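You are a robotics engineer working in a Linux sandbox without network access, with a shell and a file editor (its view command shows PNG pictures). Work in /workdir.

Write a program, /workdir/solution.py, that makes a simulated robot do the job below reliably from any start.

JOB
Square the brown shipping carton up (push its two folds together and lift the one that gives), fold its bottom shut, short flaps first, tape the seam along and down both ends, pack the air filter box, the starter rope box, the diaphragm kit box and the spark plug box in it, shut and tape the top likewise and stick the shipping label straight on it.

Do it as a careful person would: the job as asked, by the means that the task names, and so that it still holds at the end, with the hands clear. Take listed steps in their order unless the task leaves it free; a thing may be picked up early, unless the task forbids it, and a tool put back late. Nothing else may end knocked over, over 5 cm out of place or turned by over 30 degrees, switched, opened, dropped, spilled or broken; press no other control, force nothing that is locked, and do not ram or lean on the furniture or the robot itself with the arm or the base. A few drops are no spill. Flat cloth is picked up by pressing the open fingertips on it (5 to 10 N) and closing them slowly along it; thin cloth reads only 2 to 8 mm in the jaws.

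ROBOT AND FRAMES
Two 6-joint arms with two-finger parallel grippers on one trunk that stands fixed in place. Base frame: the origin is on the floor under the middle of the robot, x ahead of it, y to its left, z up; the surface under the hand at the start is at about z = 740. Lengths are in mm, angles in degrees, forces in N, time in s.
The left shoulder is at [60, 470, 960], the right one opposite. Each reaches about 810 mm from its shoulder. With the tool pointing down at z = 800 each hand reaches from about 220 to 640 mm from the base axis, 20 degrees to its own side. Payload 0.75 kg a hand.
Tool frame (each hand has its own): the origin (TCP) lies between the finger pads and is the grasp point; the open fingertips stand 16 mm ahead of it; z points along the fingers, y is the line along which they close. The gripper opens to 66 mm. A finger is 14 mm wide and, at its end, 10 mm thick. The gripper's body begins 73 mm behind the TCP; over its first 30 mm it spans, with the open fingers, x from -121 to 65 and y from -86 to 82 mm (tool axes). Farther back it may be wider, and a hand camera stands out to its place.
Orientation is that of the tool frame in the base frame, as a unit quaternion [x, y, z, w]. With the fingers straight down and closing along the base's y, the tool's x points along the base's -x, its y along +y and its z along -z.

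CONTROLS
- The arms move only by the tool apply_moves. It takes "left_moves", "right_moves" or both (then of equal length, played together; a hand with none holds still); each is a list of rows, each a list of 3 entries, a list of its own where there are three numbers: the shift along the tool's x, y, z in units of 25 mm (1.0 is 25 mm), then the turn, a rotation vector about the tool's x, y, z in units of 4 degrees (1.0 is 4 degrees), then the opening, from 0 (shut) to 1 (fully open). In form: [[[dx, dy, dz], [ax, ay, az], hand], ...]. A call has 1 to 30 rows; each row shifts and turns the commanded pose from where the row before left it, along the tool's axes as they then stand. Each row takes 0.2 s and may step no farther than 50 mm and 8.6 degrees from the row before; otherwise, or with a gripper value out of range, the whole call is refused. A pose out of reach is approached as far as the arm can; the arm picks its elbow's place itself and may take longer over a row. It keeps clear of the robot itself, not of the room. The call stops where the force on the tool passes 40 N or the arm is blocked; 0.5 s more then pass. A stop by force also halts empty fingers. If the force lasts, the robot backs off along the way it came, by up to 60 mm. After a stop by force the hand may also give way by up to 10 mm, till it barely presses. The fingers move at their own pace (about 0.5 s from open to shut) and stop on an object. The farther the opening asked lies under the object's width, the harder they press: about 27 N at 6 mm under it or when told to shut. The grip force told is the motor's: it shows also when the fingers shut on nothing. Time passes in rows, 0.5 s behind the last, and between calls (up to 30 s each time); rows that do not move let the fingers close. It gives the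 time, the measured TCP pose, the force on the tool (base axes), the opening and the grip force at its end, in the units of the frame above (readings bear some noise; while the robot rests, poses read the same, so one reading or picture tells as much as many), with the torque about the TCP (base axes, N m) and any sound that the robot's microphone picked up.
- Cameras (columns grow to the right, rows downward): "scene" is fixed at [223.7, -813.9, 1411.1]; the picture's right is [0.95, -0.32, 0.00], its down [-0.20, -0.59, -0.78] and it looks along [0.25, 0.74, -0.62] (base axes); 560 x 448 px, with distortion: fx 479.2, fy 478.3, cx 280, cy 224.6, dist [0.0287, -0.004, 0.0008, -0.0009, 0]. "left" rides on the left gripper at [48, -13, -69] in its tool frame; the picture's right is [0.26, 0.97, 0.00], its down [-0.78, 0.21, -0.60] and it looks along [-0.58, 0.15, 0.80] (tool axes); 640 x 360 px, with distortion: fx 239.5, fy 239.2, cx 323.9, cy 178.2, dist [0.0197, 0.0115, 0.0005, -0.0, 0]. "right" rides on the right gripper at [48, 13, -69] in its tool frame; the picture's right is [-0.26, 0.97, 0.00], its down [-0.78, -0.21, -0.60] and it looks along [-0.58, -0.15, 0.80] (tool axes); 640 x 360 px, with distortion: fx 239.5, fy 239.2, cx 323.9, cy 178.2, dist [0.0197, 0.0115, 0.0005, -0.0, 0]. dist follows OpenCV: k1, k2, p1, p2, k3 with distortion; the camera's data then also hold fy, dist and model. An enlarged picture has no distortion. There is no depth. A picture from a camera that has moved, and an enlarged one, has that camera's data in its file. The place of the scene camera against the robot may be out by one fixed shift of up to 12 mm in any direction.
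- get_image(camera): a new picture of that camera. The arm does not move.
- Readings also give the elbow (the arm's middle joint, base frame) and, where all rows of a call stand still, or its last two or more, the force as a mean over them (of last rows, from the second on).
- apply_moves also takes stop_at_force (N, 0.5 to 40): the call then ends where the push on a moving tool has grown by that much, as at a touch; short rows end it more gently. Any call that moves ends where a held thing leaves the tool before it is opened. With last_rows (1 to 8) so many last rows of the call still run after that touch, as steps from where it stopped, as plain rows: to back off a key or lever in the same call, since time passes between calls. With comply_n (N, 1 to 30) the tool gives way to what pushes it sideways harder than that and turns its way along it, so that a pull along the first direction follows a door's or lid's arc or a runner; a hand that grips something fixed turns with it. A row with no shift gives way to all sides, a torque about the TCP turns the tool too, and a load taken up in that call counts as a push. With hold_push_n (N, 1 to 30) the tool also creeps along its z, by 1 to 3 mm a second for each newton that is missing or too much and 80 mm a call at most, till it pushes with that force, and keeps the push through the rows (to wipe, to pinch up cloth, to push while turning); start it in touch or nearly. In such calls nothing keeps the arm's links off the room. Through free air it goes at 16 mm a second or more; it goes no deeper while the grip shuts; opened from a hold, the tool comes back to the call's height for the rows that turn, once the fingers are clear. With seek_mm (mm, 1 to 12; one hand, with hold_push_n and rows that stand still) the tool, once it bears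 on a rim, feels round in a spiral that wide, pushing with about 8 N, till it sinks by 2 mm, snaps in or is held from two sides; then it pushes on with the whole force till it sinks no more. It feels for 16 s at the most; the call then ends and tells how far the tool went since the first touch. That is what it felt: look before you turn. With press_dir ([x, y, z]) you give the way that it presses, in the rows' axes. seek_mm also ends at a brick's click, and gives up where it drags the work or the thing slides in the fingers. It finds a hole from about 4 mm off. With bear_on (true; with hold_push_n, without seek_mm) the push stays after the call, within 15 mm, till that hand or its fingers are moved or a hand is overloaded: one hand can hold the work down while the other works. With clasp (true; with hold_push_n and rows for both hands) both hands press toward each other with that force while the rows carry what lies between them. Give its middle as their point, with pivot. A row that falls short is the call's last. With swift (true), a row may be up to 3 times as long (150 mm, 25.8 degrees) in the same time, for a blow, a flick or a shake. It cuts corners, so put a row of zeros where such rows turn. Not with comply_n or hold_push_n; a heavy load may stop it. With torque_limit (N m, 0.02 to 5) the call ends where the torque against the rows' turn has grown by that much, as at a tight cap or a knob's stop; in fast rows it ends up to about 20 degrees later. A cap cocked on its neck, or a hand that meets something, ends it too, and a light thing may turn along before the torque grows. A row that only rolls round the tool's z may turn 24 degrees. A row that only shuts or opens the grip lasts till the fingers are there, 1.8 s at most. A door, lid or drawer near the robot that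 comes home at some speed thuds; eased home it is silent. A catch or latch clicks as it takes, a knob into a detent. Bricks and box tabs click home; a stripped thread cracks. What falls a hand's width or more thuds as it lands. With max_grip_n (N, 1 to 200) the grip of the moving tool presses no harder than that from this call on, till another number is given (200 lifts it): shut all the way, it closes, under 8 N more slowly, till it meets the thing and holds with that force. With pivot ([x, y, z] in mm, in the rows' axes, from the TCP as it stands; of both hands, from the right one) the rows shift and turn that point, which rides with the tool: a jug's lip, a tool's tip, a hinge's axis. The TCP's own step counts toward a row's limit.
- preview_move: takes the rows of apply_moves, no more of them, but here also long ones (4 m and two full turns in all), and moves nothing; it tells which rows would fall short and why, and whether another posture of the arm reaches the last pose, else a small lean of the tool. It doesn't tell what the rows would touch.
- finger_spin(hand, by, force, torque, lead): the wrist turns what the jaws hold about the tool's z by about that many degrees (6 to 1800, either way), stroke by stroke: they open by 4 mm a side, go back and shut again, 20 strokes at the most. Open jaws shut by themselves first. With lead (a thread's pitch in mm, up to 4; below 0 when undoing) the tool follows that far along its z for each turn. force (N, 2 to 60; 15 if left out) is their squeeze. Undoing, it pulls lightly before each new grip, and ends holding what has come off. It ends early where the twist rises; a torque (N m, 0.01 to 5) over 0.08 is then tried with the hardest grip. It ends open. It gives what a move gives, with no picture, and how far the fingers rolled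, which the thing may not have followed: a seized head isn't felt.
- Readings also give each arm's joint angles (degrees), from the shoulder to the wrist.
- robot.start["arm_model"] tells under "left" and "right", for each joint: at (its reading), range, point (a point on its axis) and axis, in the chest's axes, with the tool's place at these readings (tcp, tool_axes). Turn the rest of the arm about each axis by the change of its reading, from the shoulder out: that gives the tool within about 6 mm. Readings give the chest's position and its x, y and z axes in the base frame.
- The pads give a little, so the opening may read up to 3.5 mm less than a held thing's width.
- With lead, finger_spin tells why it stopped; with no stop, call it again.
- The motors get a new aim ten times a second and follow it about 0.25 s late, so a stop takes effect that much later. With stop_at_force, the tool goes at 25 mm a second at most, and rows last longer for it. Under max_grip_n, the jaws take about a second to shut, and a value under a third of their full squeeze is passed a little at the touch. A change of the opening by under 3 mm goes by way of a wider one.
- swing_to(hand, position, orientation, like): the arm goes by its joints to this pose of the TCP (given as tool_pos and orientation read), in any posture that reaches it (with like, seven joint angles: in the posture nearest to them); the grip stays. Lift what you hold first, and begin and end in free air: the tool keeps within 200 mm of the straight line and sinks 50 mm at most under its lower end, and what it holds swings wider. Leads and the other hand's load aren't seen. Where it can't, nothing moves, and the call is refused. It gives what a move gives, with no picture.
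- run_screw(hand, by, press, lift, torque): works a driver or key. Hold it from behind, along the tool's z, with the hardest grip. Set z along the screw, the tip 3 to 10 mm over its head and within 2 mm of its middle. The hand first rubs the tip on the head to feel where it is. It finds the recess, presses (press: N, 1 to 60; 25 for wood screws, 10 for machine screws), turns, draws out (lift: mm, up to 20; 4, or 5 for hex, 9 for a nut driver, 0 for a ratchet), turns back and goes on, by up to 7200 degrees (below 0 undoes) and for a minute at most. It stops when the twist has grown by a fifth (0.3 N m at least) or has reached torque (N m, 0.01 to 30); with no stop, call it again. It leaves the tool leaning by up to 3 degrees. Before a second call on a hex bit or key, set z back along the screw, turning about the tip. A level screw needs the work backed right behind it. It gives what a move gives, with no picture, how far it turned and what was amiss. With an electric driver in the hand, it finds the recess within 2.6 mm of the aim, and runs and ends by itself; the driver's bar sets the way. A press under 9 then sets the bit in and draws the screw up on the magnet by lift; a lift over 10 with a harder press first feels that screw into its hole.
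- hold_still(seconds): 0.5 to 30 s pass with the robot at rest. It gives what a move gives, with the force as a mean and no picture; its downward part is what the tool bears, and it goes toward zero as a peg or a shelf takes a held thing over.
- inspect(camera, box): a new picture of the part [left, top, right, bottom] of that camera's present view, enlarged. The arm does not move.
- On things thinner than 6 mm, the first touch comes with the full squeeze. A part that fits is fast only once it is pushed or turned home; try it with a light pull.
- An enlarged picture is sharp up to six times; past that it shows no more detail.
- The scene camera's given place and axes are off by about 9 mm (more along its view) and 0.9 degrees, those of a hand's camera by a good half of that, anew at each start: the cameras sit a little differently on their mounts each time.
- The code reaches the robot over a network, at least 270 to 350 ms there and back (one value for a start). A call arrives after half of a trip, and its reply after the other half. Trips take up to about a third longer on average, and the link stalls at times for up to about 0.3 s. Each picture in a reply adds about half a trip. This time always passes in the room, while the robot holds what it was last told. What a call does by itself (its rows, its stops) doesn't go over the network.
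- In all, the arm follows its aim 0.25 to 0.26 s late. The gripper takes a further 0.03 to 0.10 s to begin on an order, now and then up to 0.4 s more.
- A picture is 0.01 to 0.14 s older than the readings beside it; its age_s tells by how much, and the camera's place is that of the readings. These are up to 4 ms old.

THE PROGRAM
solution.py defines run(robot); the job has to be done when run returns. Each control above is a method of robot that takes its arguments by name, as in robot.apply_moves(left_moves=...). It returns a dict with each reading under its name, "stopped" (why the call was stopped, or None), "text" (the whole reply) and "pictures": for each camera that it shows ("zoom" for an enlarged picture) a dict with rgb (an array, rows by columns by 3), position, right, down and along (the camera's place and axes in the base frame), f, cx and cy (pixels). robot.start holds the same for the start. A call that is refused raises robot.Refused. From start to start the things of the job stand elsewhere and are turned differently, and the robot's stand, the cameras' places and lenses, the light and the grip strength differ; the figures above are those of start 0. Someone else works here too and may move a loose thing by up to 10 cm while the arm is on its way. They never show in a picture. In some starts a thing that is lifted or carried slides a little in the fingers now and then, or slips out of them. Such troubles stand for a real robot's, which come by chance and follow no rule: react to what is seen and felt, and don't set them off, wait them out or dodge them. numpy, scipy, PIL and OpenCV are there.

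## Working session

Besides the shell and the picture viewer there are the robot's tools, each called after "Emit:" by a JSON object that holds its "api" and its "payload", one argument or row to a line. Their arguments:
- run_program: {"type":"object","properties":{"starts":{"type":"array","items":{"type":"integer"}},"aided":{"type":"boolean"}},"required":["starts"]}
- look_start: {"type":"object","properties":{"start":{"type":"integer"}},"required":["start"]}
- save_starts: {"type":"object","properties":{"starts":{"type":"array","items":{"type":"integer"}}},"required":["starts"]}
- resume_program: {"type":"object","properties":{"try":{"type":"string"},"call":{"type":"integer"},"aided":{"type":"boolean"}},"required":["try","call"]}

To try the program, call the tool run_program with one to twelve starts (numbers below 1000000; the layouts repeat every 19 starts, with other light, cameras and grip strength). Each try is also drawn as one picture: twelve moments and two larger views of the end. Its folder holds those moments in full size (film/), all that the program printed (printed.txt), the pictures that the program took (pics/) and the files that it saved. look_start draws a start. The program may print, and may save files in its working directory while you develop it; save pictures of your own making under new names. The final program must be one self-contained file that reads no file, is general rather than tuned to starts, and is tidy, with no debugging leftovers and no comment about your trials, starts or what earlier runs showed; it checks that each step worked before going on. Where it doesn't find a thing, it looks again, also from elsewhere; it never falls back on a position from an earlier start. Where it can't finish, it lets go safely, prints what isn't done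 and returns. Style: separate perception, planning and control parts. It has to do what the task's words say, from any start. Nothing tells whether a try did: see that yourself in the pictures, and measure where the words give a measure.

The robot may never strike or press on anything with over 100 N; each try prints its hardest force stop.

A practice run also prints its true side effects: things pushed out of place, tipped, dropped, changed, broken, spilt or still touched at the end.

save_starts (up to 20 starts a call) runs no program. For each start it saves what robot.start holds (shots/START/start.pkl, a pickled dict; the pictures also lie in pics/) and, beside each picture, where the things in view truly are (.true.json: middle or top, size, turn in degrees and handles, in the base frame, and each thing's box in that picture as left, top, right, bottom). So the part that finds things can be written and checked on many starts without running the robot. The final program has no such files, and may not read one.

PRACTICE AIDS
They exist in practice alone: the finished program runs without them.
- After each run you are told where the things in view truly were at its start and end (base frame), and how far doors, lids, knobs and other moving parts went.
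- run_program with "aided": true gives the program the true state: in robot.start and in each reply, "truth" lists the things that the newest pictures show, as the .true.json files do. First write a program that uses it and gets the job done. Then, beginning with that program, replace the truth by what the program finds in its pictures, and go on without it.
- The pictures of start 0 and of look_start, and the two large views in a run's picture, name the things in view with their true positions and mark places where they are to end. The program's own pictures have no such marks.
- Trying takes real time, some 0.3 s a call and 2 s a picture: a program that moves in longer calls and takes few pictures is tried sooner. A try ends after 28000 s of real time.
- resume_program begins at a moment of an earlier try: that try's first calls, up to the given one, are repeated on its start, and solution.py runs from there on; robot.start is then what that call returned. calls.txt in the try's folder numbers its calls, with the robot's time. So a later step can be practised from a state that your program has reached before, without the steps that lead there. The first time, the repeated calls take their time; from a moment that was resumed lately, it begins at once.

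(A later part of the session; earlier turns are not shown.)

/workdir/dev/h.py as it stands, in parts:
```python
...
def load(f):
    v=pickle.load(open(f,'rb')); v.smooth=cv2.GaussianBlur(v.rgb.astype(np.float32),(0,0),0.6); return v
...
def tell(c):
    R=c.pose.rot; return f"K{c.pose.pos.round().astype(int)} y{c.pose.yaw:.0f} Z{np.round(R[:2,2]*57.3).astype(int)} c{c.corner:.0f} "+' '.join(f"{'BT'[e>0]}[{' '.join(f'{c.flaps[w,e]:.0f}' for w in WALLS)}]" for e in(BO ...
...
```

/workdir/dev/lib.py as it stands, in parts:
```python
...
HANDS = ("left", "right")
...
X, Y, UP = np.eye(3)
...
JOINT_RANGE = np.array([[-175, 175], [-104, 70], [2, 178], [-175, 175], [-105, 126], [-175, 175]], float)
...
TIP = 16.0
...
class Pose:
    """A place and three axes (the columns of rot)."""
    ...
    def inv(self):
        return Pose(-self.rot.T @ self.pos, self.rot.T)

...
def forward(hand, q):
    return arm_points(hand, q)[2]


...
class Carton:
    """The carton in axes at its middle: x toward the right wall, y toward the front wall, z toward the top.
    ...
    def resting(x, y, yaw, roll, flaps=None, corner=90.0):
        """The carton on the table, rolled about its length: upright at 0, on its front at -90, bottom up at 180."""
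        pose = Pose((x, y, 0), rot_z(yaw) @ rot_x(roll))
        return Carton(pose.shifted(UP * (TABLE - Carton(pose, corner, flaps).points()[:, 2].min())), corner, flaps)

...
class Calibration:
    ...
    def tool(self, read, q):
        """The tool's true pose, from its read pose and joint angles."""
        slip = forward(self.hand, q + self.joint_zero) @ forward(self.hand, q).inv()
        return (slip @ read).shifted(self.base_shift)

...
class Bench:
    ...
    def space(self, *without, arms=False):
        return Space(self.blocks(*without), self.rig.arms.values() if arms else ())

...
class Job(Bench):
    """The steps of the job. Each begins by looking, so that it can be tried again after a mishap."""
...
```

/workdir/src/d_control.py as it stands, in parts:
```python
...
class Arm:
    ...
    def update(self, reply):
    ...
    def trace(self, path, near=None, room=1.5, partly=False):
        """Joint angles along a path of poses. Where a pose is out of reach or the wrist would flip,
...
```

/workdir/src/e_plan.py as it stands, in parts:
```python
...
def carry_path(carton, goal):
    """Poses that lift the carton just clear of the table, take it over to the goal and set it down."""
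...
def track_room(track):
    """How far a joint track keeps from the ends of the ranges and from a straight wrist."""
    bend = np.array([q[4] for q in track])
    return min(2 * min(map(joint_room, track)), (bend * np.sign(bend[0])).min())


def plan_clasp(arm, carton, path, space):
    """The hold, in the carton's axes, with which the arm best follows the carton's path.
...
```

```bash
cd /workdir/dev; cat > t_c.py <<'E'
from h import *
import re
run=sys.argv[1]; ck=sys.argv[2]; a,b=int(sys.argv[3]),int(sys.argv[4])
d=pickle.load(open(f'../runs/{run}/ck_{ck}.pkl','rb')); rig=d['rig']; job=Job(rig); vars(job).update(d['state']['job']); c=job.carton
print(tell(c),c.roll)
goal=Carton.resting(*eval(sys.argv[5]),c.flaps); path=carry_path(c,goal.pose)
for hand in HANDS:
    hold,q=plan_clasp(rig.arms[hand],c,path,job.space('carton')); tr=rig.arms[hand].trace([p@hold for p in [c.pose]+path],q)
    print(hand,'tip',hold@(TIP*UP),'z',hold.rot[:,2].round(2),'y',hold.rot[:,1].round(2),'room',track_room(tr),'\n',tr[0],tr[len(tr)//2],tr[-1])
for l in open(f'../runs/{run}/log.txt'):
    m=re.match(r'#(\d+) apply.*L(\[.*?\]) F.*R(\[.*?\]) F.*q(\[.*?\])',l)
    if m and a<=int(m.group(1))<=b:
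        q=np.array(eval(m.group(4)),float).reshape(2,6); o=[]
        for k,hand in enumerate(HANDS):
            arm=rig.arms[hand]; read=Pose(eval(m.group(2+k)),forward(hand,q[k]).rot); P=arm.calibration.tool(read,q[k])
            for ref in (c.pose,goal.pose): o.append((ref.inv()@P@(TIP*UP)).round())
        print(m.group(1),'start axes',o[0],o[2],'goal axes',o[1],o[3])
print(JOINT_RANGE)
E
python3 t_c.py 071_start57 s4 177 181 "(412,-28,-62,180)"; grep -n "drag_box" ../runs/071_start57/notes.txt | cut -c1-200; grep -h "carry " ../runs/0{63,67,68,71}*/notes.txt | sed 's/B\[.*err/err/' | cut -c1-120 | awk '{print}' | head -40
```

```text
K[ 399 -118  818] y-77 Z[56 13] c85 B[0 0 0 0] T[0 0 0 0] -90.0
left tip [-112.   -31.8  -12. ] z [1.  0.2 0.1] y [ 0.  -0.5  0.9] room 38.92594017716762 
 [ 51.5  36.2 116.6 -21.9 -51.4 -20.8] [ 41.4  21.2 122.1 -43.3 -48.9  40. ] [ 32.7  31.5 125.6 -47.  -66.2  77.5]
right tip [118.9 -31.8 -12. ] z [-0.7 -0.   0.7] y [0. 1. 0.] room 31.949807856604565 
 [ 11.   39.9 138.6 -47.4 -89.  -88.9] [  18.1   13.   112.8 -102.9  -46.1   12.7] [  22.9   47.9   58.2 -134.7  -82.1   75. ]
177 start axes [-113.  -32.  -11.] [123. -31. -12.] goal axes [-39.  37.  16.] [189.  97.  18.]
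178 start axes [-112.  -33.  -13.] [121. -31. -13.] goal axes [-38.  39.  16.] [188.  97.  17.]
179 start axes [-195.  -68.   27.] [ 13. -65.  92.] goal axes [-108.  -21.  -19.] [109. -32. -16.]
180 start axes [-202.  -66.   36.] [ 29. -58.  95.] goal axes [-113.  -31.  -17.] [125. -30. -10.]
181 start axes [-228.  -62.   29.] [ 56. -58. 102.] goal axes [-140.  -31.  -14.] [153. -31.  -9.]
[[-175.  175.]
 [-104.   70.]
 [   2.  178.]
 [-175.  175.]
 [-105.  126.]
 [-175.  175.]]
20:[115 t254 c28] drag_box air air[481  96]-16(-4,3,1) spa[310 290]0(-6,0,0) sta[410 310]90(-6,3,1) dia[500 300]0(-8,2,1) gun -5,1,1 label -7,-1,4
[201 t449 c39] carry 412.0 -28.0 -62.0 180 true K[413 -30 866] y-64 Z[0 0] c90 err [-3.  2.  1.] 0.3 
[183 t420 c69] FAIL in carry right hand out of reach, approached as far as the arm can: row 1 (row 1: the arm would meet
[200 t468 c80] FAIL in carry right hand out of reach, approached as far as the arm can: row 1 (row 1: the arm would meet
[217 t516 c92] FAIL in carry right hand out of reach, approached as far as the arm can: row 1 (row 1: the arm would meet
[221 t508 c80] carry 412.0 -28.0 -62.0 180 true K[408 -28 866] y-61 Z[0 0] c88 err [6. 1. 1.] 0.7 
[430 t952 c108] carry 412.0 -28.0 -62.0 180 true K[406 -29 866] y-61 Z[0 0] c87 err [6. 1. 1.] 0.8 
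[544 t1194 c122] carry 410 30 -90 -90 true K[411  28 819] y-89 Z[57  1] c87 err [ 5.  1. -0.] 0.2 
[564 t1249 c131] carry 395 75 -90 0 true K[394  72 792] y-92 Z[0 0] c88 err [ 5. -0.  0.] 0.3 
[684 t1483 c160] carry 396.0 -36.0 -64.0 0 true K[386 -40 792] y-67 Z[0 0] c88 err [5. 1. 0.] 0.5 
[797 t1719 c175] carry 400 100 -90 0 true K[388 101 792] y-93 Z[0 0] c88 err [5. 0. 0.] 0.2 
[219 t467 c45] carry 412.0 -28.0 -62.0 180 true K[416 -32 866] y-61 Z[0 0] c88 err [-6.  0.  1.] -0.0 
[327 t707 c61] carry 410 30 -90 -90 true K[414  30 819] y-90 Z[57  0] c88 err [-6. -0. -0.] 0.2 
[347 t769 c77] carry 395 75 -90 0 true K[401  75 792] y-91 Z[0 0] c88 err [-7.  0.  0.] 0.3 
[464 t1000 c101] carry 420.0 -28.0 -62.0 0 true K[427 -30 792] y-64 Z[0 0] c88 err [-6.  0.  0.] -0.1 
[587 t1262 c121] carry 420.0 -28.0 -62.0 0 true K[429 -26 792] y-63 Z[0 0] c88 err [-6.  1.  0.] -0.1 
[201 t445 c47] carry 412.0 -28.0 -62.0 180 true K[406 -30 866] y-60 Z[0 0] c86 err [ 2. -2.  1.] -0.1 
[315 t700 c61] carry 410 30 -90 -90 true K[408  30 819] y-90 Z[57  0] c89 err [ 2. -2. -0.] -0.3 
[332 t748 c68] carry 395 75 -90 0 true K[393  77 792] y-90 Z[0 0] c89 err [ 3. -2.  0.] -0.1 
[459 t998 c94] carry 420.0 -28.0 -62.0 0 true K[417 -28 792] y-63 Z[0 0] c89 err [ 2. -2.  0.] -0.2 
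[568 t1238 c109] carry 400 100 -90 0 true K[396 101 792] y-91 Z[0 0] c89 err [ 3. -2.  0.] -0.0 
[203 t455 c48] carry 412.0 -28.0 -62.0 180 true K[411 -33 866] y-60 Z[0 0] c86 err [1. 0. 1.] 0.8 
[315 t710 c63] carry 410 30 -90 -90 true K[408  29 819] y-92 Z[57 -2] c87 err [ 1. -0. -0.] 0.2 
[331 t761 c76] carry 395 75 -90 0 true K[395  78 792] y-91 Z[0 0] c88 err [ 1. -1.  0.] 0.2 
[473 t1056 c108] carry 420.0 -28.0 -62.0 0 true K[418 -31 792] y-64 Z[0 0] c88 err [2. 0. 0.] 0.6 
[580 t1293 c122] carry 400 100 -90 0 true K[398 100 792] y-93 Z[0 0] c88 err [ 1. -0.  0.] 0.4 
[255 t545 c50] carry 412.0 -28.0 -62.0 180 true K[415 -34 866] y-62 Z[0 0] c88 err [-4.  3.  1.] 0.4 
[375 t802 c66] carry 410 30 -90 -90 true K[417  28 818] y-90 Z[57  0] c87 err [-4.  2. -0.] 0.1 
[392 t850 c73] carry 395 75 -90 0 true K[404  73 792] y-92 Z[0 0] c88 err [-4.  1.  0.] 0.1 
[525 t1112 c104] carry 420.0 -28.0 -62.0 0 true K[422 -33 792] y-64 Z[0 0] c88 err [-4.  2.  0.] -0.0 
[219 t490 c73] carry 412.0 -28.0 -62.0 180 true K[410 -37 866] y-62 Z[0 0] c89 err [3. 6. 1.] 1.1 
[338 t742 c89] carry 410 30 -90 -90 true K[414  25 819] y-90 Z[57  0] c88 err [ 2.  6. -0.] 0.9 
[362 t818 c109] carry 395 75 -90 0 true K[392  70 792] y-92 Z[0 0] c88 err [1. 5. 0.] 1.0 
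[486 t1069 c142] carry 420.0 -28.0 -62.0 0 true K[423 -34 792] y-66 Z[0 0] c88 err [3. 6. 0.] 0.8 
[641 t1340 c160] carry 420.0 -28.0 -62.0 0 true K[435 -50 792] y-65 Z[0 0] c87 err [3. 7. 0.] 1.0 
[641 t1340 c161] carry 400 20 -85 0.0 true K[435 -50 792] y-65 Z[0 0] c87 err [3. 7. 0.] 1.0 
[647 t1358 c166] carry 420.0 -28.0 -62.0 0 true K[436 -53 792] y-65 Z[0 0] c87 err [2. 6. 0.] 0.8 
[647 t1358 c166] carry 400 20 -85 0.0 true K[436 -53 792] y-65 Z[0 0] c87 err [2. 6. 0.] 0.8 
[293 t640 c66] carry 412.0 -28.0 -62.0 180 true K[408 -28 866] y-62 Z[0 0] c89 err [6. 1. 1.] 0.5 
[217 t507 c76] carry 412.0 -28.0 -62.0 180 true K[409 -36 866] y-62 Z[0 0] c89 err [3. 6. 1.] 0.9 
[251 t556 c63] carry 412.0 -28.0 -62.0 180 true K[407 -31 866] y-62 Z[0 0] c90 err [5. 1. 1.] 0.4 
```

```bash
cd /workdir; ls; wc -l src/*.py dev/lib.py solution.py; cat tools/build.sh; cat solution.py
```

```text
dev
pics
runs
shots
solution.py
src
start0
tools
v
   360 src/a_geometry.py
   305 src/b_camera.py
   311 src/c_things.py
   272 src/d_control.py
   649 src/e_plan.py
   868 src/f_job.py
  2765 dev/lib.py
     3 solution.py
  5533 total
#!/bin/bash
cd /workdir; cat src/[a-z]_*.py > dev/lib.py
import sys; sys.path.insert(0,'/workdir/dev')
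from full import *
def run(robot): drive(robot,cls=Probe,last=4)
```

```bash
cd /workdir; cat src/f_job.py
```

```text
# ======================================================================================
# The job: getting about and looking
# ======================================================================================

class NoWay(Failure):
    """No route was found, and nothing has moved."""


class Bench:
    """What is known of the things on the table, and how the hands get about and look at them."""

    def __init__(self, rig):
        self.rig = rig
        self.table = self.bare = self.flat = self.carton = self.gun = self.label = None
        self.views, self.board, self.boxes, self.tumbled, self.guesses = [], [], {}, set(), []

    def blocks(self, *without):
        """Blocks for all things but the named ones."""
        blocks = {name: [box] for name, box in self.boxes.items()}
        blocks["board"] = self.board if self.table else UNSEEN
        if self.flat:
            blocks["flat"] = [(self.flat @ FLAT_BLOCK[0], FLAT_BLOCK[1])]
        if self.carton:
            blocks["carton"] = list(self.carton.panels().values())
        blocks["gun"] = self.gun_blocks()
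        if self.label:
            blocks["feeder"] = [(self.label @ Pose(FEEDER), FEEDER_HALF), (self.label, LABEL_HALF)]
        return [block for name in blocks if name not in without for block in blocks[name]]

    def gun_blocks(self):
        return [(self.gun @ pose, half) for pose, half in GUN_BLOCKS] if self.gun else []

    def space(self, *without, arms=False):
        return Space(self.blocks(*without), self.rig.arms.values() if arms else ())

    def go(self, hand, goal, opening=None, like=UPRIGHT_WRIST):
        """Takes a hand through free space to a pose or a posture."""
        arm = self.rig.arms[hand]
        posture = arm.solve(goal, like) if isinstance(goal, Pose) else goal
        if posture is None:
            raise Failure(f"the {hand} hand cannot reach {goal.pos.round()}")
        track = route(arm, posture, self.space(arms=True), opening=max(arm.opening, opening or 0))
        if track is None:
            raise NoWay(f"the {hand} hand has no free way to {arm.pose_at(posture).pos.round()}")
        arm.trim = np.zeros(6)
        self.rig.travel(hand, track, opening)

    def rest(self, *hands):
        for hand in hands:
            if np.abs(self.rig.arms[hand].aim - rest_posture(hand)).max() > 5:
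                self.go(hand, rest_posture(hand))

    def look_at(self, hand, target, distance, dip=55, turn=0):
        """The hand's picture of the target; None if it holds something, or has no free place to take it from."""
        arm, azimuth = self.rig.arms[hand], bearing(target - shoulder(hand)) + turn
        if len(arm.load):
            return None
        for posture in itertools.islice(viewpoints(arm, target, distance, azimuth, dip, self.space(arms=True)), 0, 9, 4):
            with contextlib.suppress(NoWay):
                self.go(hand, posture, FULL_OPENING)
                return self.rig.look(hand)
        return None

    def search(self, what, find, targets, hands, distance):
        """Looks at the targets from one place after another, till find makes something of a picture."""
        for (dip, turn, farther), target, hand in itertools.product(VIEWPOINTS, targets, hands):
            view = self.look_at(hand, target, farther * distance, dip, turn)
            found = view and find(view)
            if found:
                return found
        raise Failure(f"{what} was not found")

    def calibrate_arms(self):
        """Finds the flat carton, and from many pictures of it how the arms and cameras truly lie."""
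        rig, views = self.rig, []
        self.rest(*HANDS)
        flat = self.search("the flat carton", find_flat, [vec(400, -70, TABLE)], ("right", "left"), 420)
        self.rest("left")
        for hand in ("right", "left"):
            for posture in calibration_postures(rig.arms[hand], flat @ (FLAT_MIDDLE, 0, 5)):
                self.go(hand, posture)
                views.append(rig.look(hand))
            self.rest(hand)
        calibrations, flat, shares = calibrate(views, flat)
        if any(sum(share > 0.15 for view, share in zip(views, shares) if view.hand == hand) < 5 for hand in HANDS):
            raise Failure("the pictures of the flat carton do not agree")
        for hand in HANDS:
            rig.arms[hand].set_calibration(calibrations[hand])
        for view in views:
            view.pose = calibrations[view.hand].camera(view.told, view.read, view.joints)
        self.flat, self.views = flat, views

    def survey(self):
        """Finds the boxes, the label, the tape gun, the board and the bare table."""
        lefts = [vec(330, 450, TABLE), vec(480, 320, TABLE), vec(600, 80, TABLE)]
        rights = [vec(620, -200, TABLE), self.flat.pos + (70, -400, 0)]
        views = [self.look_at("left", target, 370, 62) for target in lefts]
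        self.rest("left")
        views += [self.look_at("right", target, 370, 55) for target in rights]
        self.rest("right")
        views = [view for view in views if view]

        def nearest(find, place=lambda found: found.pos):
            """What find gives for the picture that was taken nearest to the thing."""
            for pictures in (views, self.views):
                found = [(np.linalg.norm(place(thing) - view.pose.pos), thing) for view in pictures for thing in [find(view)] if thing]
                if found:
                    return min(found, key=lambda pair: pair[0])[1]
            return None

        self.label = nearest(find_label) or self.search("the label", find_label, rights, ("right",), 330)
        self.gun = nearest(find_gun) or self.search("the tape gun", find_gun, rights[::-1], ("right",), 330)
        for name in BOXES:
            find = functools.partial(find_box, name=name, others=self.gun_blocks())
            self.boxes[name] = nearest(find, lambda box: box[0].pos) or self.search(f"the {name}", find, lefts[::-1], ("left",), 300)
        self.table = TableMap(views + self.views)
        self.bare = self.table.usable(self.blocks("board", "gun", "feeder"))
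        self.board = self.table.board(self.blocks("board"))

    def see_box(self, name, view=None):
        """Finds a box again near where it was. Given a picture, it looks elsewhere only if that shows it gone."""
        before, half = self.boxes[name]
        find = functools.partial(find_box, name=name, near=before.pos, tumbled=name in self.tumbled, others=self.gun_blocks())
        found = view and find(view)
        if found or not view or gone_from(view, [before @ corners(half)]):
            pose, half = found or self.search(f"the {name}", find, [before.pos], ("left",), 260)
            self.boxes[name] = on_table(*pose.pos[:2], before.yaw + wrap(pose.yaw - before.yaw, 180), pose.pos[2]), half

    def see_flat(self):
        def find(view):
            rough = refine_flat([view], self.flat) or find_flat(view)
            return rough and refine_flat([view], rough)

        self.flat = self.search("the flat carton", find, [self.flat @ (FLAT_MIDDLE, 0, 0)], ("right", "left"), 380)

    def see_carton(self, hands=HANDS, shear=2.0):
        """Finds the carton again, as it is thought to stand or in one of the other guesses, and gives the pictures."""
        views = []
        for dip, turn, farther in VIEWPOINTS[:3]:
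            views += filter(None, [self.look_at(hand, self.carton.pose.pos, 370 * farther, dip - 12, turn) for hand in hands])
            found = views and find_carton(views, [self.carton, *self.guesses], shear)
            if found:
                self.carton, self.guesses = found, []
                return views
        raise Failure("the carton was not found")

    def see_gun(self):
        self.gun = self.search("the tape gun", functools.partial(find_gun, near=self.gun), [self.gun.pos], ("right",), 270)

    def see_fallen_gun(self):
        """Finds the gun from afar and then from near, each time in two pictures."""
        def find(view):
            views.append(view)
            return len(views) > 1 and find_fallen_gun(views[-2:], self.gun.pos)

        for distance in (380, 300):
            views = []
            self.gun = self.search("the tape gun", find, [self.gun @ (HANDLE / 2)], ("right",), distance)

    def expect_carton(self, *hands):
        """Makes sure, from where the hands are, that the carton has not been moved."""
        if any(gone_from(self.rig.look(hand), self.carton.parts()) for hand in hands):
            raise Failure("the carton is no longer where it was")


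# ======================================================================================
# The job: its steps
# ======================================================================================

DRAG_FORCE, SLIDE_FORCE, CLASP_FORCE, FOLD_FORCE, HOLD_FORCE = 8.0, 6.0, 12.0, 5.0, 16.0
WALL_FORCE, SEAM_FORCE, DAB_FORCE = 6.0, 8.0, 6.0
GUN_WIDTH, PRY = 2 * HANDLE_HALF[1] + 2, 1.6


def planned(plan, purpose):
    if plan is None:
        raise Failure(f"there is no way to {purpose}")
    return plan


class Job(Bench):
    """The steps of the job. Each begins by looking, so that it can be tried again after a mishap."""

    def __init__(self, rig):
        super().__init__(rig)
        self.gun_home = self.gun_in_hand = self.box_in_hand = self.label_roll = None
        self.overbend = OVERBEND
        self.piles = {1: FLOOR, -1: FLOOR}

    def holds(self, hand, width):
        return -4.5 < self.rig.arms[hand].width - width < 3

    # ---- Boxes ----

    def take_box(self, name, choose):
        """Lifts a box with the left hand, by the grip that choose gives for it as it lies. False if it has none."""
        rig, arm = self.rig, self.rig.left
        if self.box_in_hand:
            self.put_box_down()
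        for _ in range(4):
            chosen = choose(self.boxes[name])
            if chosen is None:
                return False
            grip, posture = chosen
            self.go("left", posture, FULL_OPENING)
            rig.settle("left")
            self.see_box(name, rig.look("left"))
            pose, half = self.boxes[name]
            if max(np.divide(arm.goal.gap((pose @ grip).advanced(-75)), (15, 12))) < 1:
                break
        else:
            raise Failure(f"the {name} is not where the hand comes for it")
        rig.move(left=[(pose @ grip).advanced(-30)], openings={"left": box_opening(half)})
        rig.settle("left")
        rig.move(left=[pose @ grip], step=10)
        rig.grip("left", 0)
        if not self.holds("left", 2 * half[1]):
            raise Failure(f"the {name} was missed")
        del self.boxes[name]
        self.box_in_hand, arm.load = (name, half, grip), grip.inv() @ corners(half)
        rig.move(left=[(pose @ grip).shifted(55 * UP)])
        return True

    def let_box_go(self, opening):
        if not self.holds("left", 2 * self.box_in_hand[1][1]):
            raise Failure(f"the {self.box_in_hand[0]} has slipped")
        self.rig.grip("left", opening)
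        self.box_in_hand, self.rig.left.load = None, ()

    def put_box_down(self, keep_free=()):
        """Puts the held box on bare table, outside those blocks."""
        rig, (name, half, grip) = self.rig, self.box_in_hand
        areas = [grown(self.bare, -inset) & ~self.table.covered_by([*keep_free, WORK_ZONE], margin)
                 for inset, margin in ((3, 12), (2, -20), (1, -40))] + [grown(self.bare, -1)]
        later = Space([*self.blocks("flat", "carton"), *packing_blocks()])
        pose = next(filter(None, (plan_parking(rig.left, half, grip, self.table, free, self.space(), later) for free in areas)), None)
        if pose is None:
            raise Failure(f"there is no room to put the {name} down")
        self.go("left", (pose @ grip).shifted(55 * UP))
        rig.move(left=[(pose @ grip).shifted(12 * UP)])
        rig.settle("left")
        rig.move(left=[pose @ grip], step=5)
        self.let_box_go(box_opening(half))
        self.boxes[name] = pose, half
        rig.move(left=[(pose @ grip).shifted(55 * UP)])

    def drag_box(self, name):
        """Draws a box that is too far for a grip toward the left arm, with a fingertip on its top."""
        rig = self.rig
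        self.see_box(name)
        pose, half = self.boxes[name]
        hand, start, end = planned(plan_drag(rig.arms, self.boxes[name], self.space(name)), f"get at the {name}")
        shift = end @ (TIP * UP) - start @ (TIP * UP)
        self.rest(*(other for other in HANDS if other != hand))
        self.go(hand, start.shifted(40 * UP), 0)
        rig.move(**{hand: [start.shifted(10 * UP)]})
        rig.settle(hand)
        press, way = -DRAG_FORCE * UP, unit(shift)
        rig.move(**{hand: [start, (start, press), (start, press + 2 * way), (end, press + 4 * way)]}, step=8, partly=True)
        for pull in (6, 8, 10):
            if (end.pos - rig.arms[hand].pose.pos) @ way < 8:
                break
            rig.move(**{hand: [(end, press + (pull - 1) * way), (end, press + pull * way)]}, partly=True)
        rig.move(**{hand: [(end, press + 2 * way), (end, press), end, end.shifted(40 * UP)]}, step=8, partly=True)
        self.boxes[name] = pose.shifted(shift / 2), half
        self.tumbled.add(name)
        self.rest("right")
        self.see_box(name)

    def park_box(self, name, keep_free=()):
        """Puts a box where it is out of the way and the left hand can take it upright."""
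        def choose(box):
            return next(box_grips(self.rig.left, box, self.space(name, "flat"), ANY_LEAN), None)

        for _ in range(6):
            if self.take_box(name, choose):
                return self.put_box_down(keep_free)
            self.drag_box(name)
        raise Failure(f"the {name} stays out of reach")

    def clear_boxes(self):
        """Moves the boxes that lie in the carton's way, or too far to be packed from there; the nearest first."""
        place = plan_raising(self.rig.arms, self.flat, self.space("flat", *BOXES)) or self.flat
        keep_free = [(place @ BRACING_LANE[0], BRACING_LANE[1])] + [(pose @ FLAT_BLOCK[0], FLAT_BLOCK[1] + 12) for pose in (self.flat, place)]
        zones = Space([(pose, half + (0, 0, 100)) for pose, half in [*keep_free, WORK_ZONE]])
        names = sorted(self.boxes, key=lambda name: np.linalg.norm(self.boxes[name][0].pos - shoulder("left")))
        far = [name for name in names if not any(box_grips(self.rig.left, self.boxes[name], self.space(name)))]
        for name in names:
            pose, half = self.boxes[name]
            hinders = any(pose.gap(self.boxes[other][0])[0] < 220 for other in far if names.index(other) >= names.index(name))
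            if hinders or zones.off(footprint(pose, half)).min() < 2:
                self.park_box(name, keep_free)

    def pack(self, name):
        rig, arm = self.rig, self.rig.left
        if name in self.tumbled and self.is_packed(name):
            self.boxes.pop(name, None)
            return
        self.see_carton(("right",))
        at, end = self.carton.standing, PILE_END[name]
< truncated lines 303-560 >
... = TIP * UP, (), None
        self.gun, self.gun_in_hand = place, None

    def gun_has_slid(self):
        """Looks at the gun in the hand, and if it has slid there, notes how it lies now."""
        if not self.holds("right", GUN_WIDTH):
            raise Failure("the tape gun is not in the hand")
        hold = find_held_gun(self.rig.look("right"), self.gun_in_hand)
        if hold is None or np.linalg.norm(hold @ ROLLER - self.gun_in_hand @ ROLLER) < 14:
            return False
        self.hold_gun(hold)
        return True

    def lift_gun(self, grip, like=UPRIGHT_WRIST):
        rig, tool = self.rig, self.gun @ grip
        self.go("right", tool.advanced(-70), FULL_OPENING, like)
        rig.settle("right")
        if gone_from(rig.look("right"), [self.gun @ gun_reds()[0]]):
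            raise Failure("the tape gun is no longer where it was")
        rig.move(right=[tool], step=15)
        rig.grip("right", 0, rows=5)
        if not self.holds("right", GUN_WIDTH):
            raise Failure("the tape gun was missed")
        self.hold_gun(grip.inv())
        rig.move(right=[tool.shifted(30 * UP)], step=10)
        rig.move(right=[tool.shifted(110 * UP)])

    def put_gun_down(self, place, like=UPRIGHT_WRIST):
        rig = self.rig
        self.gun_has_slid()
        self.go("right", (place @ self.gun_in_hand.inv()).shifted(90 * UP), like=like)
        rig.settle("right")
        self.gun_has_slid()
        tool = place @ self.gun_in_hand.inv()
        rig.move(right=[tool.shifted(15 * UP)])
        rig.move(right=[tool], step=4)
        self.forget_gun(place)
        rig.grip("right", 50)
        rig.move(right=[tool.advanced(-70)])

    def return_gun(self):
        """Gets the gun back to its place: from the hand, or from however it has fallen."""
        arm = self.rig.right
        for _ in range(6):
            if self.gun_in_hand and self.gun_in_hand.rot[2, 2] < 0:
                self.put_gun_down(self.gun_home)
                self.tumbled.discard("gun")
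            elif self.gun_in_hand:
                self.put_gun_down(*planned(plan_standing(arm, self.gun_in_hand, self.gun_home, self.space(arms=True)), "stand the tape gun up"))
            if "gun" not in self.tumbled:
                return
            self.see_fallen_gun()
            grip = plan_gun_grip(arm, self.gun, self.space(arms=True))
            if grip or abs(self.gun.rot[2, 2]) > 0.7:
                self.lift_gun(*planned(grip, "grip the fallen tape gun"))
            else:
                path, posture = planned(plan_tipping(arm, self.gun, self.space(arms=True)), "lay the tape gun down")
                self.go("right", path[0], 0, posture)
                self.rig.move(right=path, step=10)
        raise Failure("the tape gun does not come back to its place")

    def take_gun(self, ready):
        """Brings the gun to that pose, with the grip that the taping needs."""
        self.return_gun()
        self.see_gun()
        if not self.gun_home or self.gun_home.gap(self.gun)[0] > 35:
            self.gun_home = self.gun
        self.lift_gun(GUN_GRIP)
        if not self.gun_has_slid():
            self.go("right", ready @ GUN_GRIP, like=TAPING_START)
            if not self.gun_has_slid():
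                return
        raise Failure("the tape gun has slid in the fingers")

    # ---- Tape ----

    def rolling(self, x, z, tilt, skew=0.0, push=np.zeros(3)):
        """The station that has the gun's roller there, in the standing carton's axes."""
        at = self.carton.standing
        return at @ gun_at(x, z, tilt, skew) @ GUN_GRIP, at.rot @ push

    @property
    def roller(self):
        return self.carton.standing.inv() @ self.rig.right.touch

    def tape_right_end(self, skew):
        rig, key = self.rig, functools.partial(self.rolling, tilt=FIRST_TILT, skew=skew)
        low, press = LID - TAPE_LEG, -WALL_FORCE * X
        rig.move(right=[key(ROLLER_SIDE + 18, low)])
        rig.settle("right")
        rig.move(right=[key(ROLLER_SIDE, low), key(ROLLER_SIDE, low, push=press)], step=5)
        wall = self.roller[0]
        rig.move(right=[key(wall, low, push=press), key(wall, LID - 5, push=press)], step=6)

    def tape_lid(self, skew):
        """Rolls along the seam, while the left hand gets out of the way and goes on holding the flaps."""
        rig, at, key, press = self.rig, self.carton.standing, self.rolling, -SEAM_FORCE * UP
        rig.move(right=[key(ROLLER_SIDE, LID, FIRST_TILT, skew, -1.5 * X), key(ROLLER_SIDE - 4, ROLLER_LID + 6, FIRST_TILT + 5, skew),
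                        key(END - 15, ROLLER_LID + 3, -8, skew / 2)], step=6)
        rig.move(right=[key(END - 17, ROLLER_LID - 3, -8, skew / 2), key(END - 22, ROLLER_LID - 3, -8, skew / 2, press)], step=6)
        top = self.roller[2]
        rig.move(right=[key(END - 24, top, -8, skew / 2, press), key(30, top, 0, 0, press)], step=8)
        if self.roller[0] > 80:
            raise Failure("the tape gun is stuck on the carton")
        rig.move(left=[at @ folding_far(90).shifted(15 * UP), at @ holding_aside().shifted(20 * UP)], openings={"left": 0})
        rig.move(left=[(at @ holding_aside(), -4 * UP), (at @ holding_aside(), -HOLD_FORCE * UP)], step=6)
        rig.move(right=[key(-END + 35, top, 22, 0, press)], step=8)

    def tape_left_end(self, tilt):
        """Rolls over the edge, presses till the gun pries the fingers, and rolls down the wall."""
        rig, arm, key, press, top = self.rig, self.rig.right, self.rolling, -SEAM_FORCE * UP, self.roller[2]

        def roll_to(x, z):
            """The shoulder cannot lift out here, so the gun is tilted further instead."""
            for more in np.arange(0, 25, 0.5):
                posture = arm.solve(key(x, z, tilt + more)[0])
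                if posture is not None and posture[SHOULDER] >= arm.aim[SHOULDER]:
                    return rig.move(right=[key(x, z, tilt + more)], step=5, partly=True)

        rig.move(right=[key(-END, top, 32, 0, press), key(2 - ROLLER_SIDE, top - 2, tilt - 8, 0, press / 3),
                        key(-ROLLER_SIDE, top - 16, tilt - 2)], step=6, turn=4)
        for outside in -ROLLER_SIDE - np.arange(0, 22, 7):
            rig.move(right=[key(outside, top - 24, tilt)], step=6, partly=True)
            if self.roller[2] < top - 16:
                break
        else:
            raise Failure("the tape gun does not get over the carton's edge")
        width, level = arm.width, self.roller[2]
        for wall in outside + np.arange(16, 47, 6):
            roll_to(wall, level)
            if arm.width > width + PRY:
                break
        roll_to(wall, top - TAPE_LEG)

    def withdraw_gun(self):
        """Takes the gun off the left wall, which cuts the tape."""
        arm = self.rig.right
        way = [arm.aim] + gun_exit(arm.aim)
        self.rig.play({"right": [q for a, b in zip(way, way[1:]) for q in joint_line("right", a, b, step=25)]})

    def tape_seam(self):
        """Takes the gun, rolls one strip up the right wall, along the seam and down the left wall, and puts it back."""
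        at, free = self.carton.standing, functools.partial(self.free_hand, "right")
        skew, tilt = planned(plan_taping(self.rig.right, at), "get the tape gun round the carton")
        self.persist(functools.partial(self.take_gun, at @ gun_at(ROLLER_SIDE + 30, LID - TAPE_LEG + 25, FIRST_TILT, skew)), free, tries=6)
        self.tape_right_end(skew)
        self.tape_lid(skew)
        self.tape_left_end(tilt)
        self.rig.move(left=[at @ holding_aside().shifted(by) for by in (vec(0, 0, 0), vec(0, 8, 10), vec(-15, 45, 45))], step=12)
        self.rest("left")
        self.withdraw_gun()
        self.persist(self.return_gun, free, tries=4)

    def check_tape(self):
        views, at = self.see_carton(), self.carton.standing
        stretches = {"seam": (np.linspace((-100, 0, LID), (100, 0, LID), 21), UP),
                     "left end": (np.linspace((-END, 0, LID - 8), (-END, 0, LID - 26), 7), -X),
                     "right end": (np.linspace((END, 0, LID - 8), (END, 0, LID - 26), 7), X)}
        for name, (points, normal) in stretches.items():
            share = tape_share(views, at @ points, at.rot @ normal, at.rot @ Y)
            if share is not None and share < 0.5:
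                raise Failure(f"the tape is missing on the {name}")

    def seal(self, roll):
        """Shuts and tapes the end that is up when the carton is rolled so."""
        self.see_carton()
        self.bring_to_seal(roll)
        untouched = self.carton.upper_angle("near") < 25
        if untouched:
            self.shut_short_flaps()
        self.shut_long_flaps(holding=untouched)
        self.see_carton(("right",))
        self.tape_seam()
        self.check_tape()

    # ---- The label ----

    def peel_label(self):
        rig, arm = self.rig, self.rig.right
        self.rest("left")
        self.label = self.search("the label", functools.partial(find_label, near=self.label.pos), [self.label.pos], ("right",), 250)
        roll, posture = planned(plan_pinch(arm, self.label, self.space("feeder")), "pinch the label")
        path = peeling(self.label, roll)
        self.go("right", path[0].advanced(-40), 50, like=posture)
        rig.settle("right")
        rig.move(right=path[:1], step=8)
        rig.grip("right", 0, rows=5)
        self.label_roll, arm.load = roll, HELD_LABEL
        rig.move(right=path[1:-1], step=5)
        rig.move(right=path[-1:], step=10)

    def dab(self, places, lane=LABEL_LANE, stay=False):
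        """The left hand presses the label on at these places along the lid."""
        at, press, keys = self.carton.standing, -DAB_FORCE * UP, []
        for x in places:
            up, down = at @ dabbing(x, 7, lane), at @ dabbing(x, 0, lane)
            keys += [up, up, down, (down, press), (down, press), down, up]
        self.rig.move(left=keys[:-2] if stay else keys)

    def lay_label(self):
        """The right hand lays the label along the lid, and the left one presses it on and takes it over."""
        rig, at = self.rig, self.carton.standing

        def held(*places):
            return [at @ laying(self.label_roll, x, height) for x, height in places]

        self.go("left", at @ dabbing(-130, 70), 40)
        self.go("right", held((35, 100))[0], like=rig.right.aim)
        rig.settle("right")
        self.expect_carton("left")
        rig.move(right=held((35, 66), (47, 45), (56, 18)), step=6)
        rig.move(left=[at @ dabbing(-48, 25)])
        rig.settle("left")
        self.dab((-48, -37, -26, -15, 5), stay=True)
        rig.grip("right", 10, rows=3)
        self.label_roll, rig.right.load, retreat = None, (), held((70, 18), (95, 22), (140, 70))
        rig.move(right=retreat[:2], step=5)
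        rig.move(right=retreat[2:])
        rig.move(left=[at @ dabbing(5), at @ dabbing(5, 7), at @ dabbing(10, 20)])
        self.dab(range(16, 53, 9))
        rig.move(left=[at @ dabbing(40, 30), at @ dabbing(-100, 90)], step=10)

    def stick_label(self):
        self.see_carton()
        if not self.label_roll:
            if np.abs(vec(*self.carton.pose.pos[:2], self.carton.pose.yaw) - LABELLING_SPOT).max() > 20:
                self.bring(*LABELLING_SPOT, 0)
            self.peel_label()
        self.lay_label()
        self.check_label()

    def check_label(self):
        self.see_carton()
        at = self.carton.standing
        lid = at @ (LID * UP)
        label = self.search("the label on the carton", functools.partial(find_label, near=lid, level=lid[2] + 2), [lid], HANDS, 280)
        if abs(wrap(label.yaw - at.yaw, 90)) > 6:
            raise Failure("the label is askew")

    # ---- Mishaps ----

    def free_hand(self, hand):
        """Gets a hand clear after a mishap. It keeps what it holds, and what it has lost is looked for under it."""
        rig, arm = self.rig, self.rig.arms[hand]
        if hand == "left" and self.box_in_hand and not self.holds("left", 2 * self.box_in_hand[1][1]):
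            self.lose_box(*self.box_in_hand[:2])
        if hand == "right" and self.gun_in_hand and not self.holds("right", GUN_WIDTH):
            gun = arm.pose @ self.gun_in_hand
            self.forget_gun(on_table(*gun.pos[:2], gun.yaw, GUN_LEVEL))
            self.tumbled.add("gun")
        if not (self.box_in_hand if hand == "left" else self.gun_in_hand or self.label_roll):
            arm.contact = TIP * UP
            rig.grip(hand, min(max(arm.opening, arm.width + 8), FULL_OPENING), rows=2)
        if self.space().clearance(arm, arm.aim) < 25 and arm.strain(arm.aim) < MOST_STRAIN:
            back = arm.goal.advanced(-15).shifted(10 * UP)
            rig.move(**{hand: [back, back.shifted(50 * UP)]}, step=10, partly=True)

    def recover(self):
        """Gets both hands clear after a mishap, with what they hold put down."""
        for hand in HANDS:
            with contextlib.suppress(Failure):
                self.free_hand(hand)
        if self.carton:
            self.guesses.append(self.carton.sprung_back())
        if self.box_in_hand:
            self.put_box_down()
        self.rest("left")
        if self.gun_in_hand and self.rig.right.strain(self.rig.right.aim) >= MOST_STRAIN:
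            self.withdraw_gun()
        self.return_gun()
        self.rest("right")

    def persist(self, step, recover=None, tries=3):
        """Does a step, and after a mishap gets clear and tries it again."""
        for tries_left in reversed(range(tries)):
            try:
                return step()
            except Failure as failure:
                print(f"Mishap: {failure}.")
                with contextlib.suppress(Failure):
                    (recover or self.recover)()
                if not tries_left:
                    raise

    def steps(self):
        """The job's steps in their order, each with what it gets done."""
        return [("calibrating the arms", self.calibrate_arms),
                ("finding the things", self.survey),
                ("making room", self.clear_boxes),
                ("squaring the carton up", self.square_up),
                ("shutting and taping the bottom", functools.partial(self.seal, 180)),
                ("turning the carton upright", self.turn_upright),
                ("opening the top wide", self.spread_long_flaps),
                *((f"packing the {name}", functools.partial(self.pack, name)) for name in BOXES),
                ("shutting and taping the top", functools.partial(self.seal, 0)),
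                ("sticking the label on", self.stick_label),
                ("getting the hands clear", functools.partial(self.rest, *HANDS))]


def run(robot):
    job = Job(Rig(robot))
    steps = job.steps()
    for k, (_, step) in enumerate(steps):
        try:
            job.persist(step)
        except Failure:
            print("Not done: " + "; ".join(name for name, _ in steps[k:]) + ".")
            return
    print("Done: the carton is packed, taped and labelled.")
```

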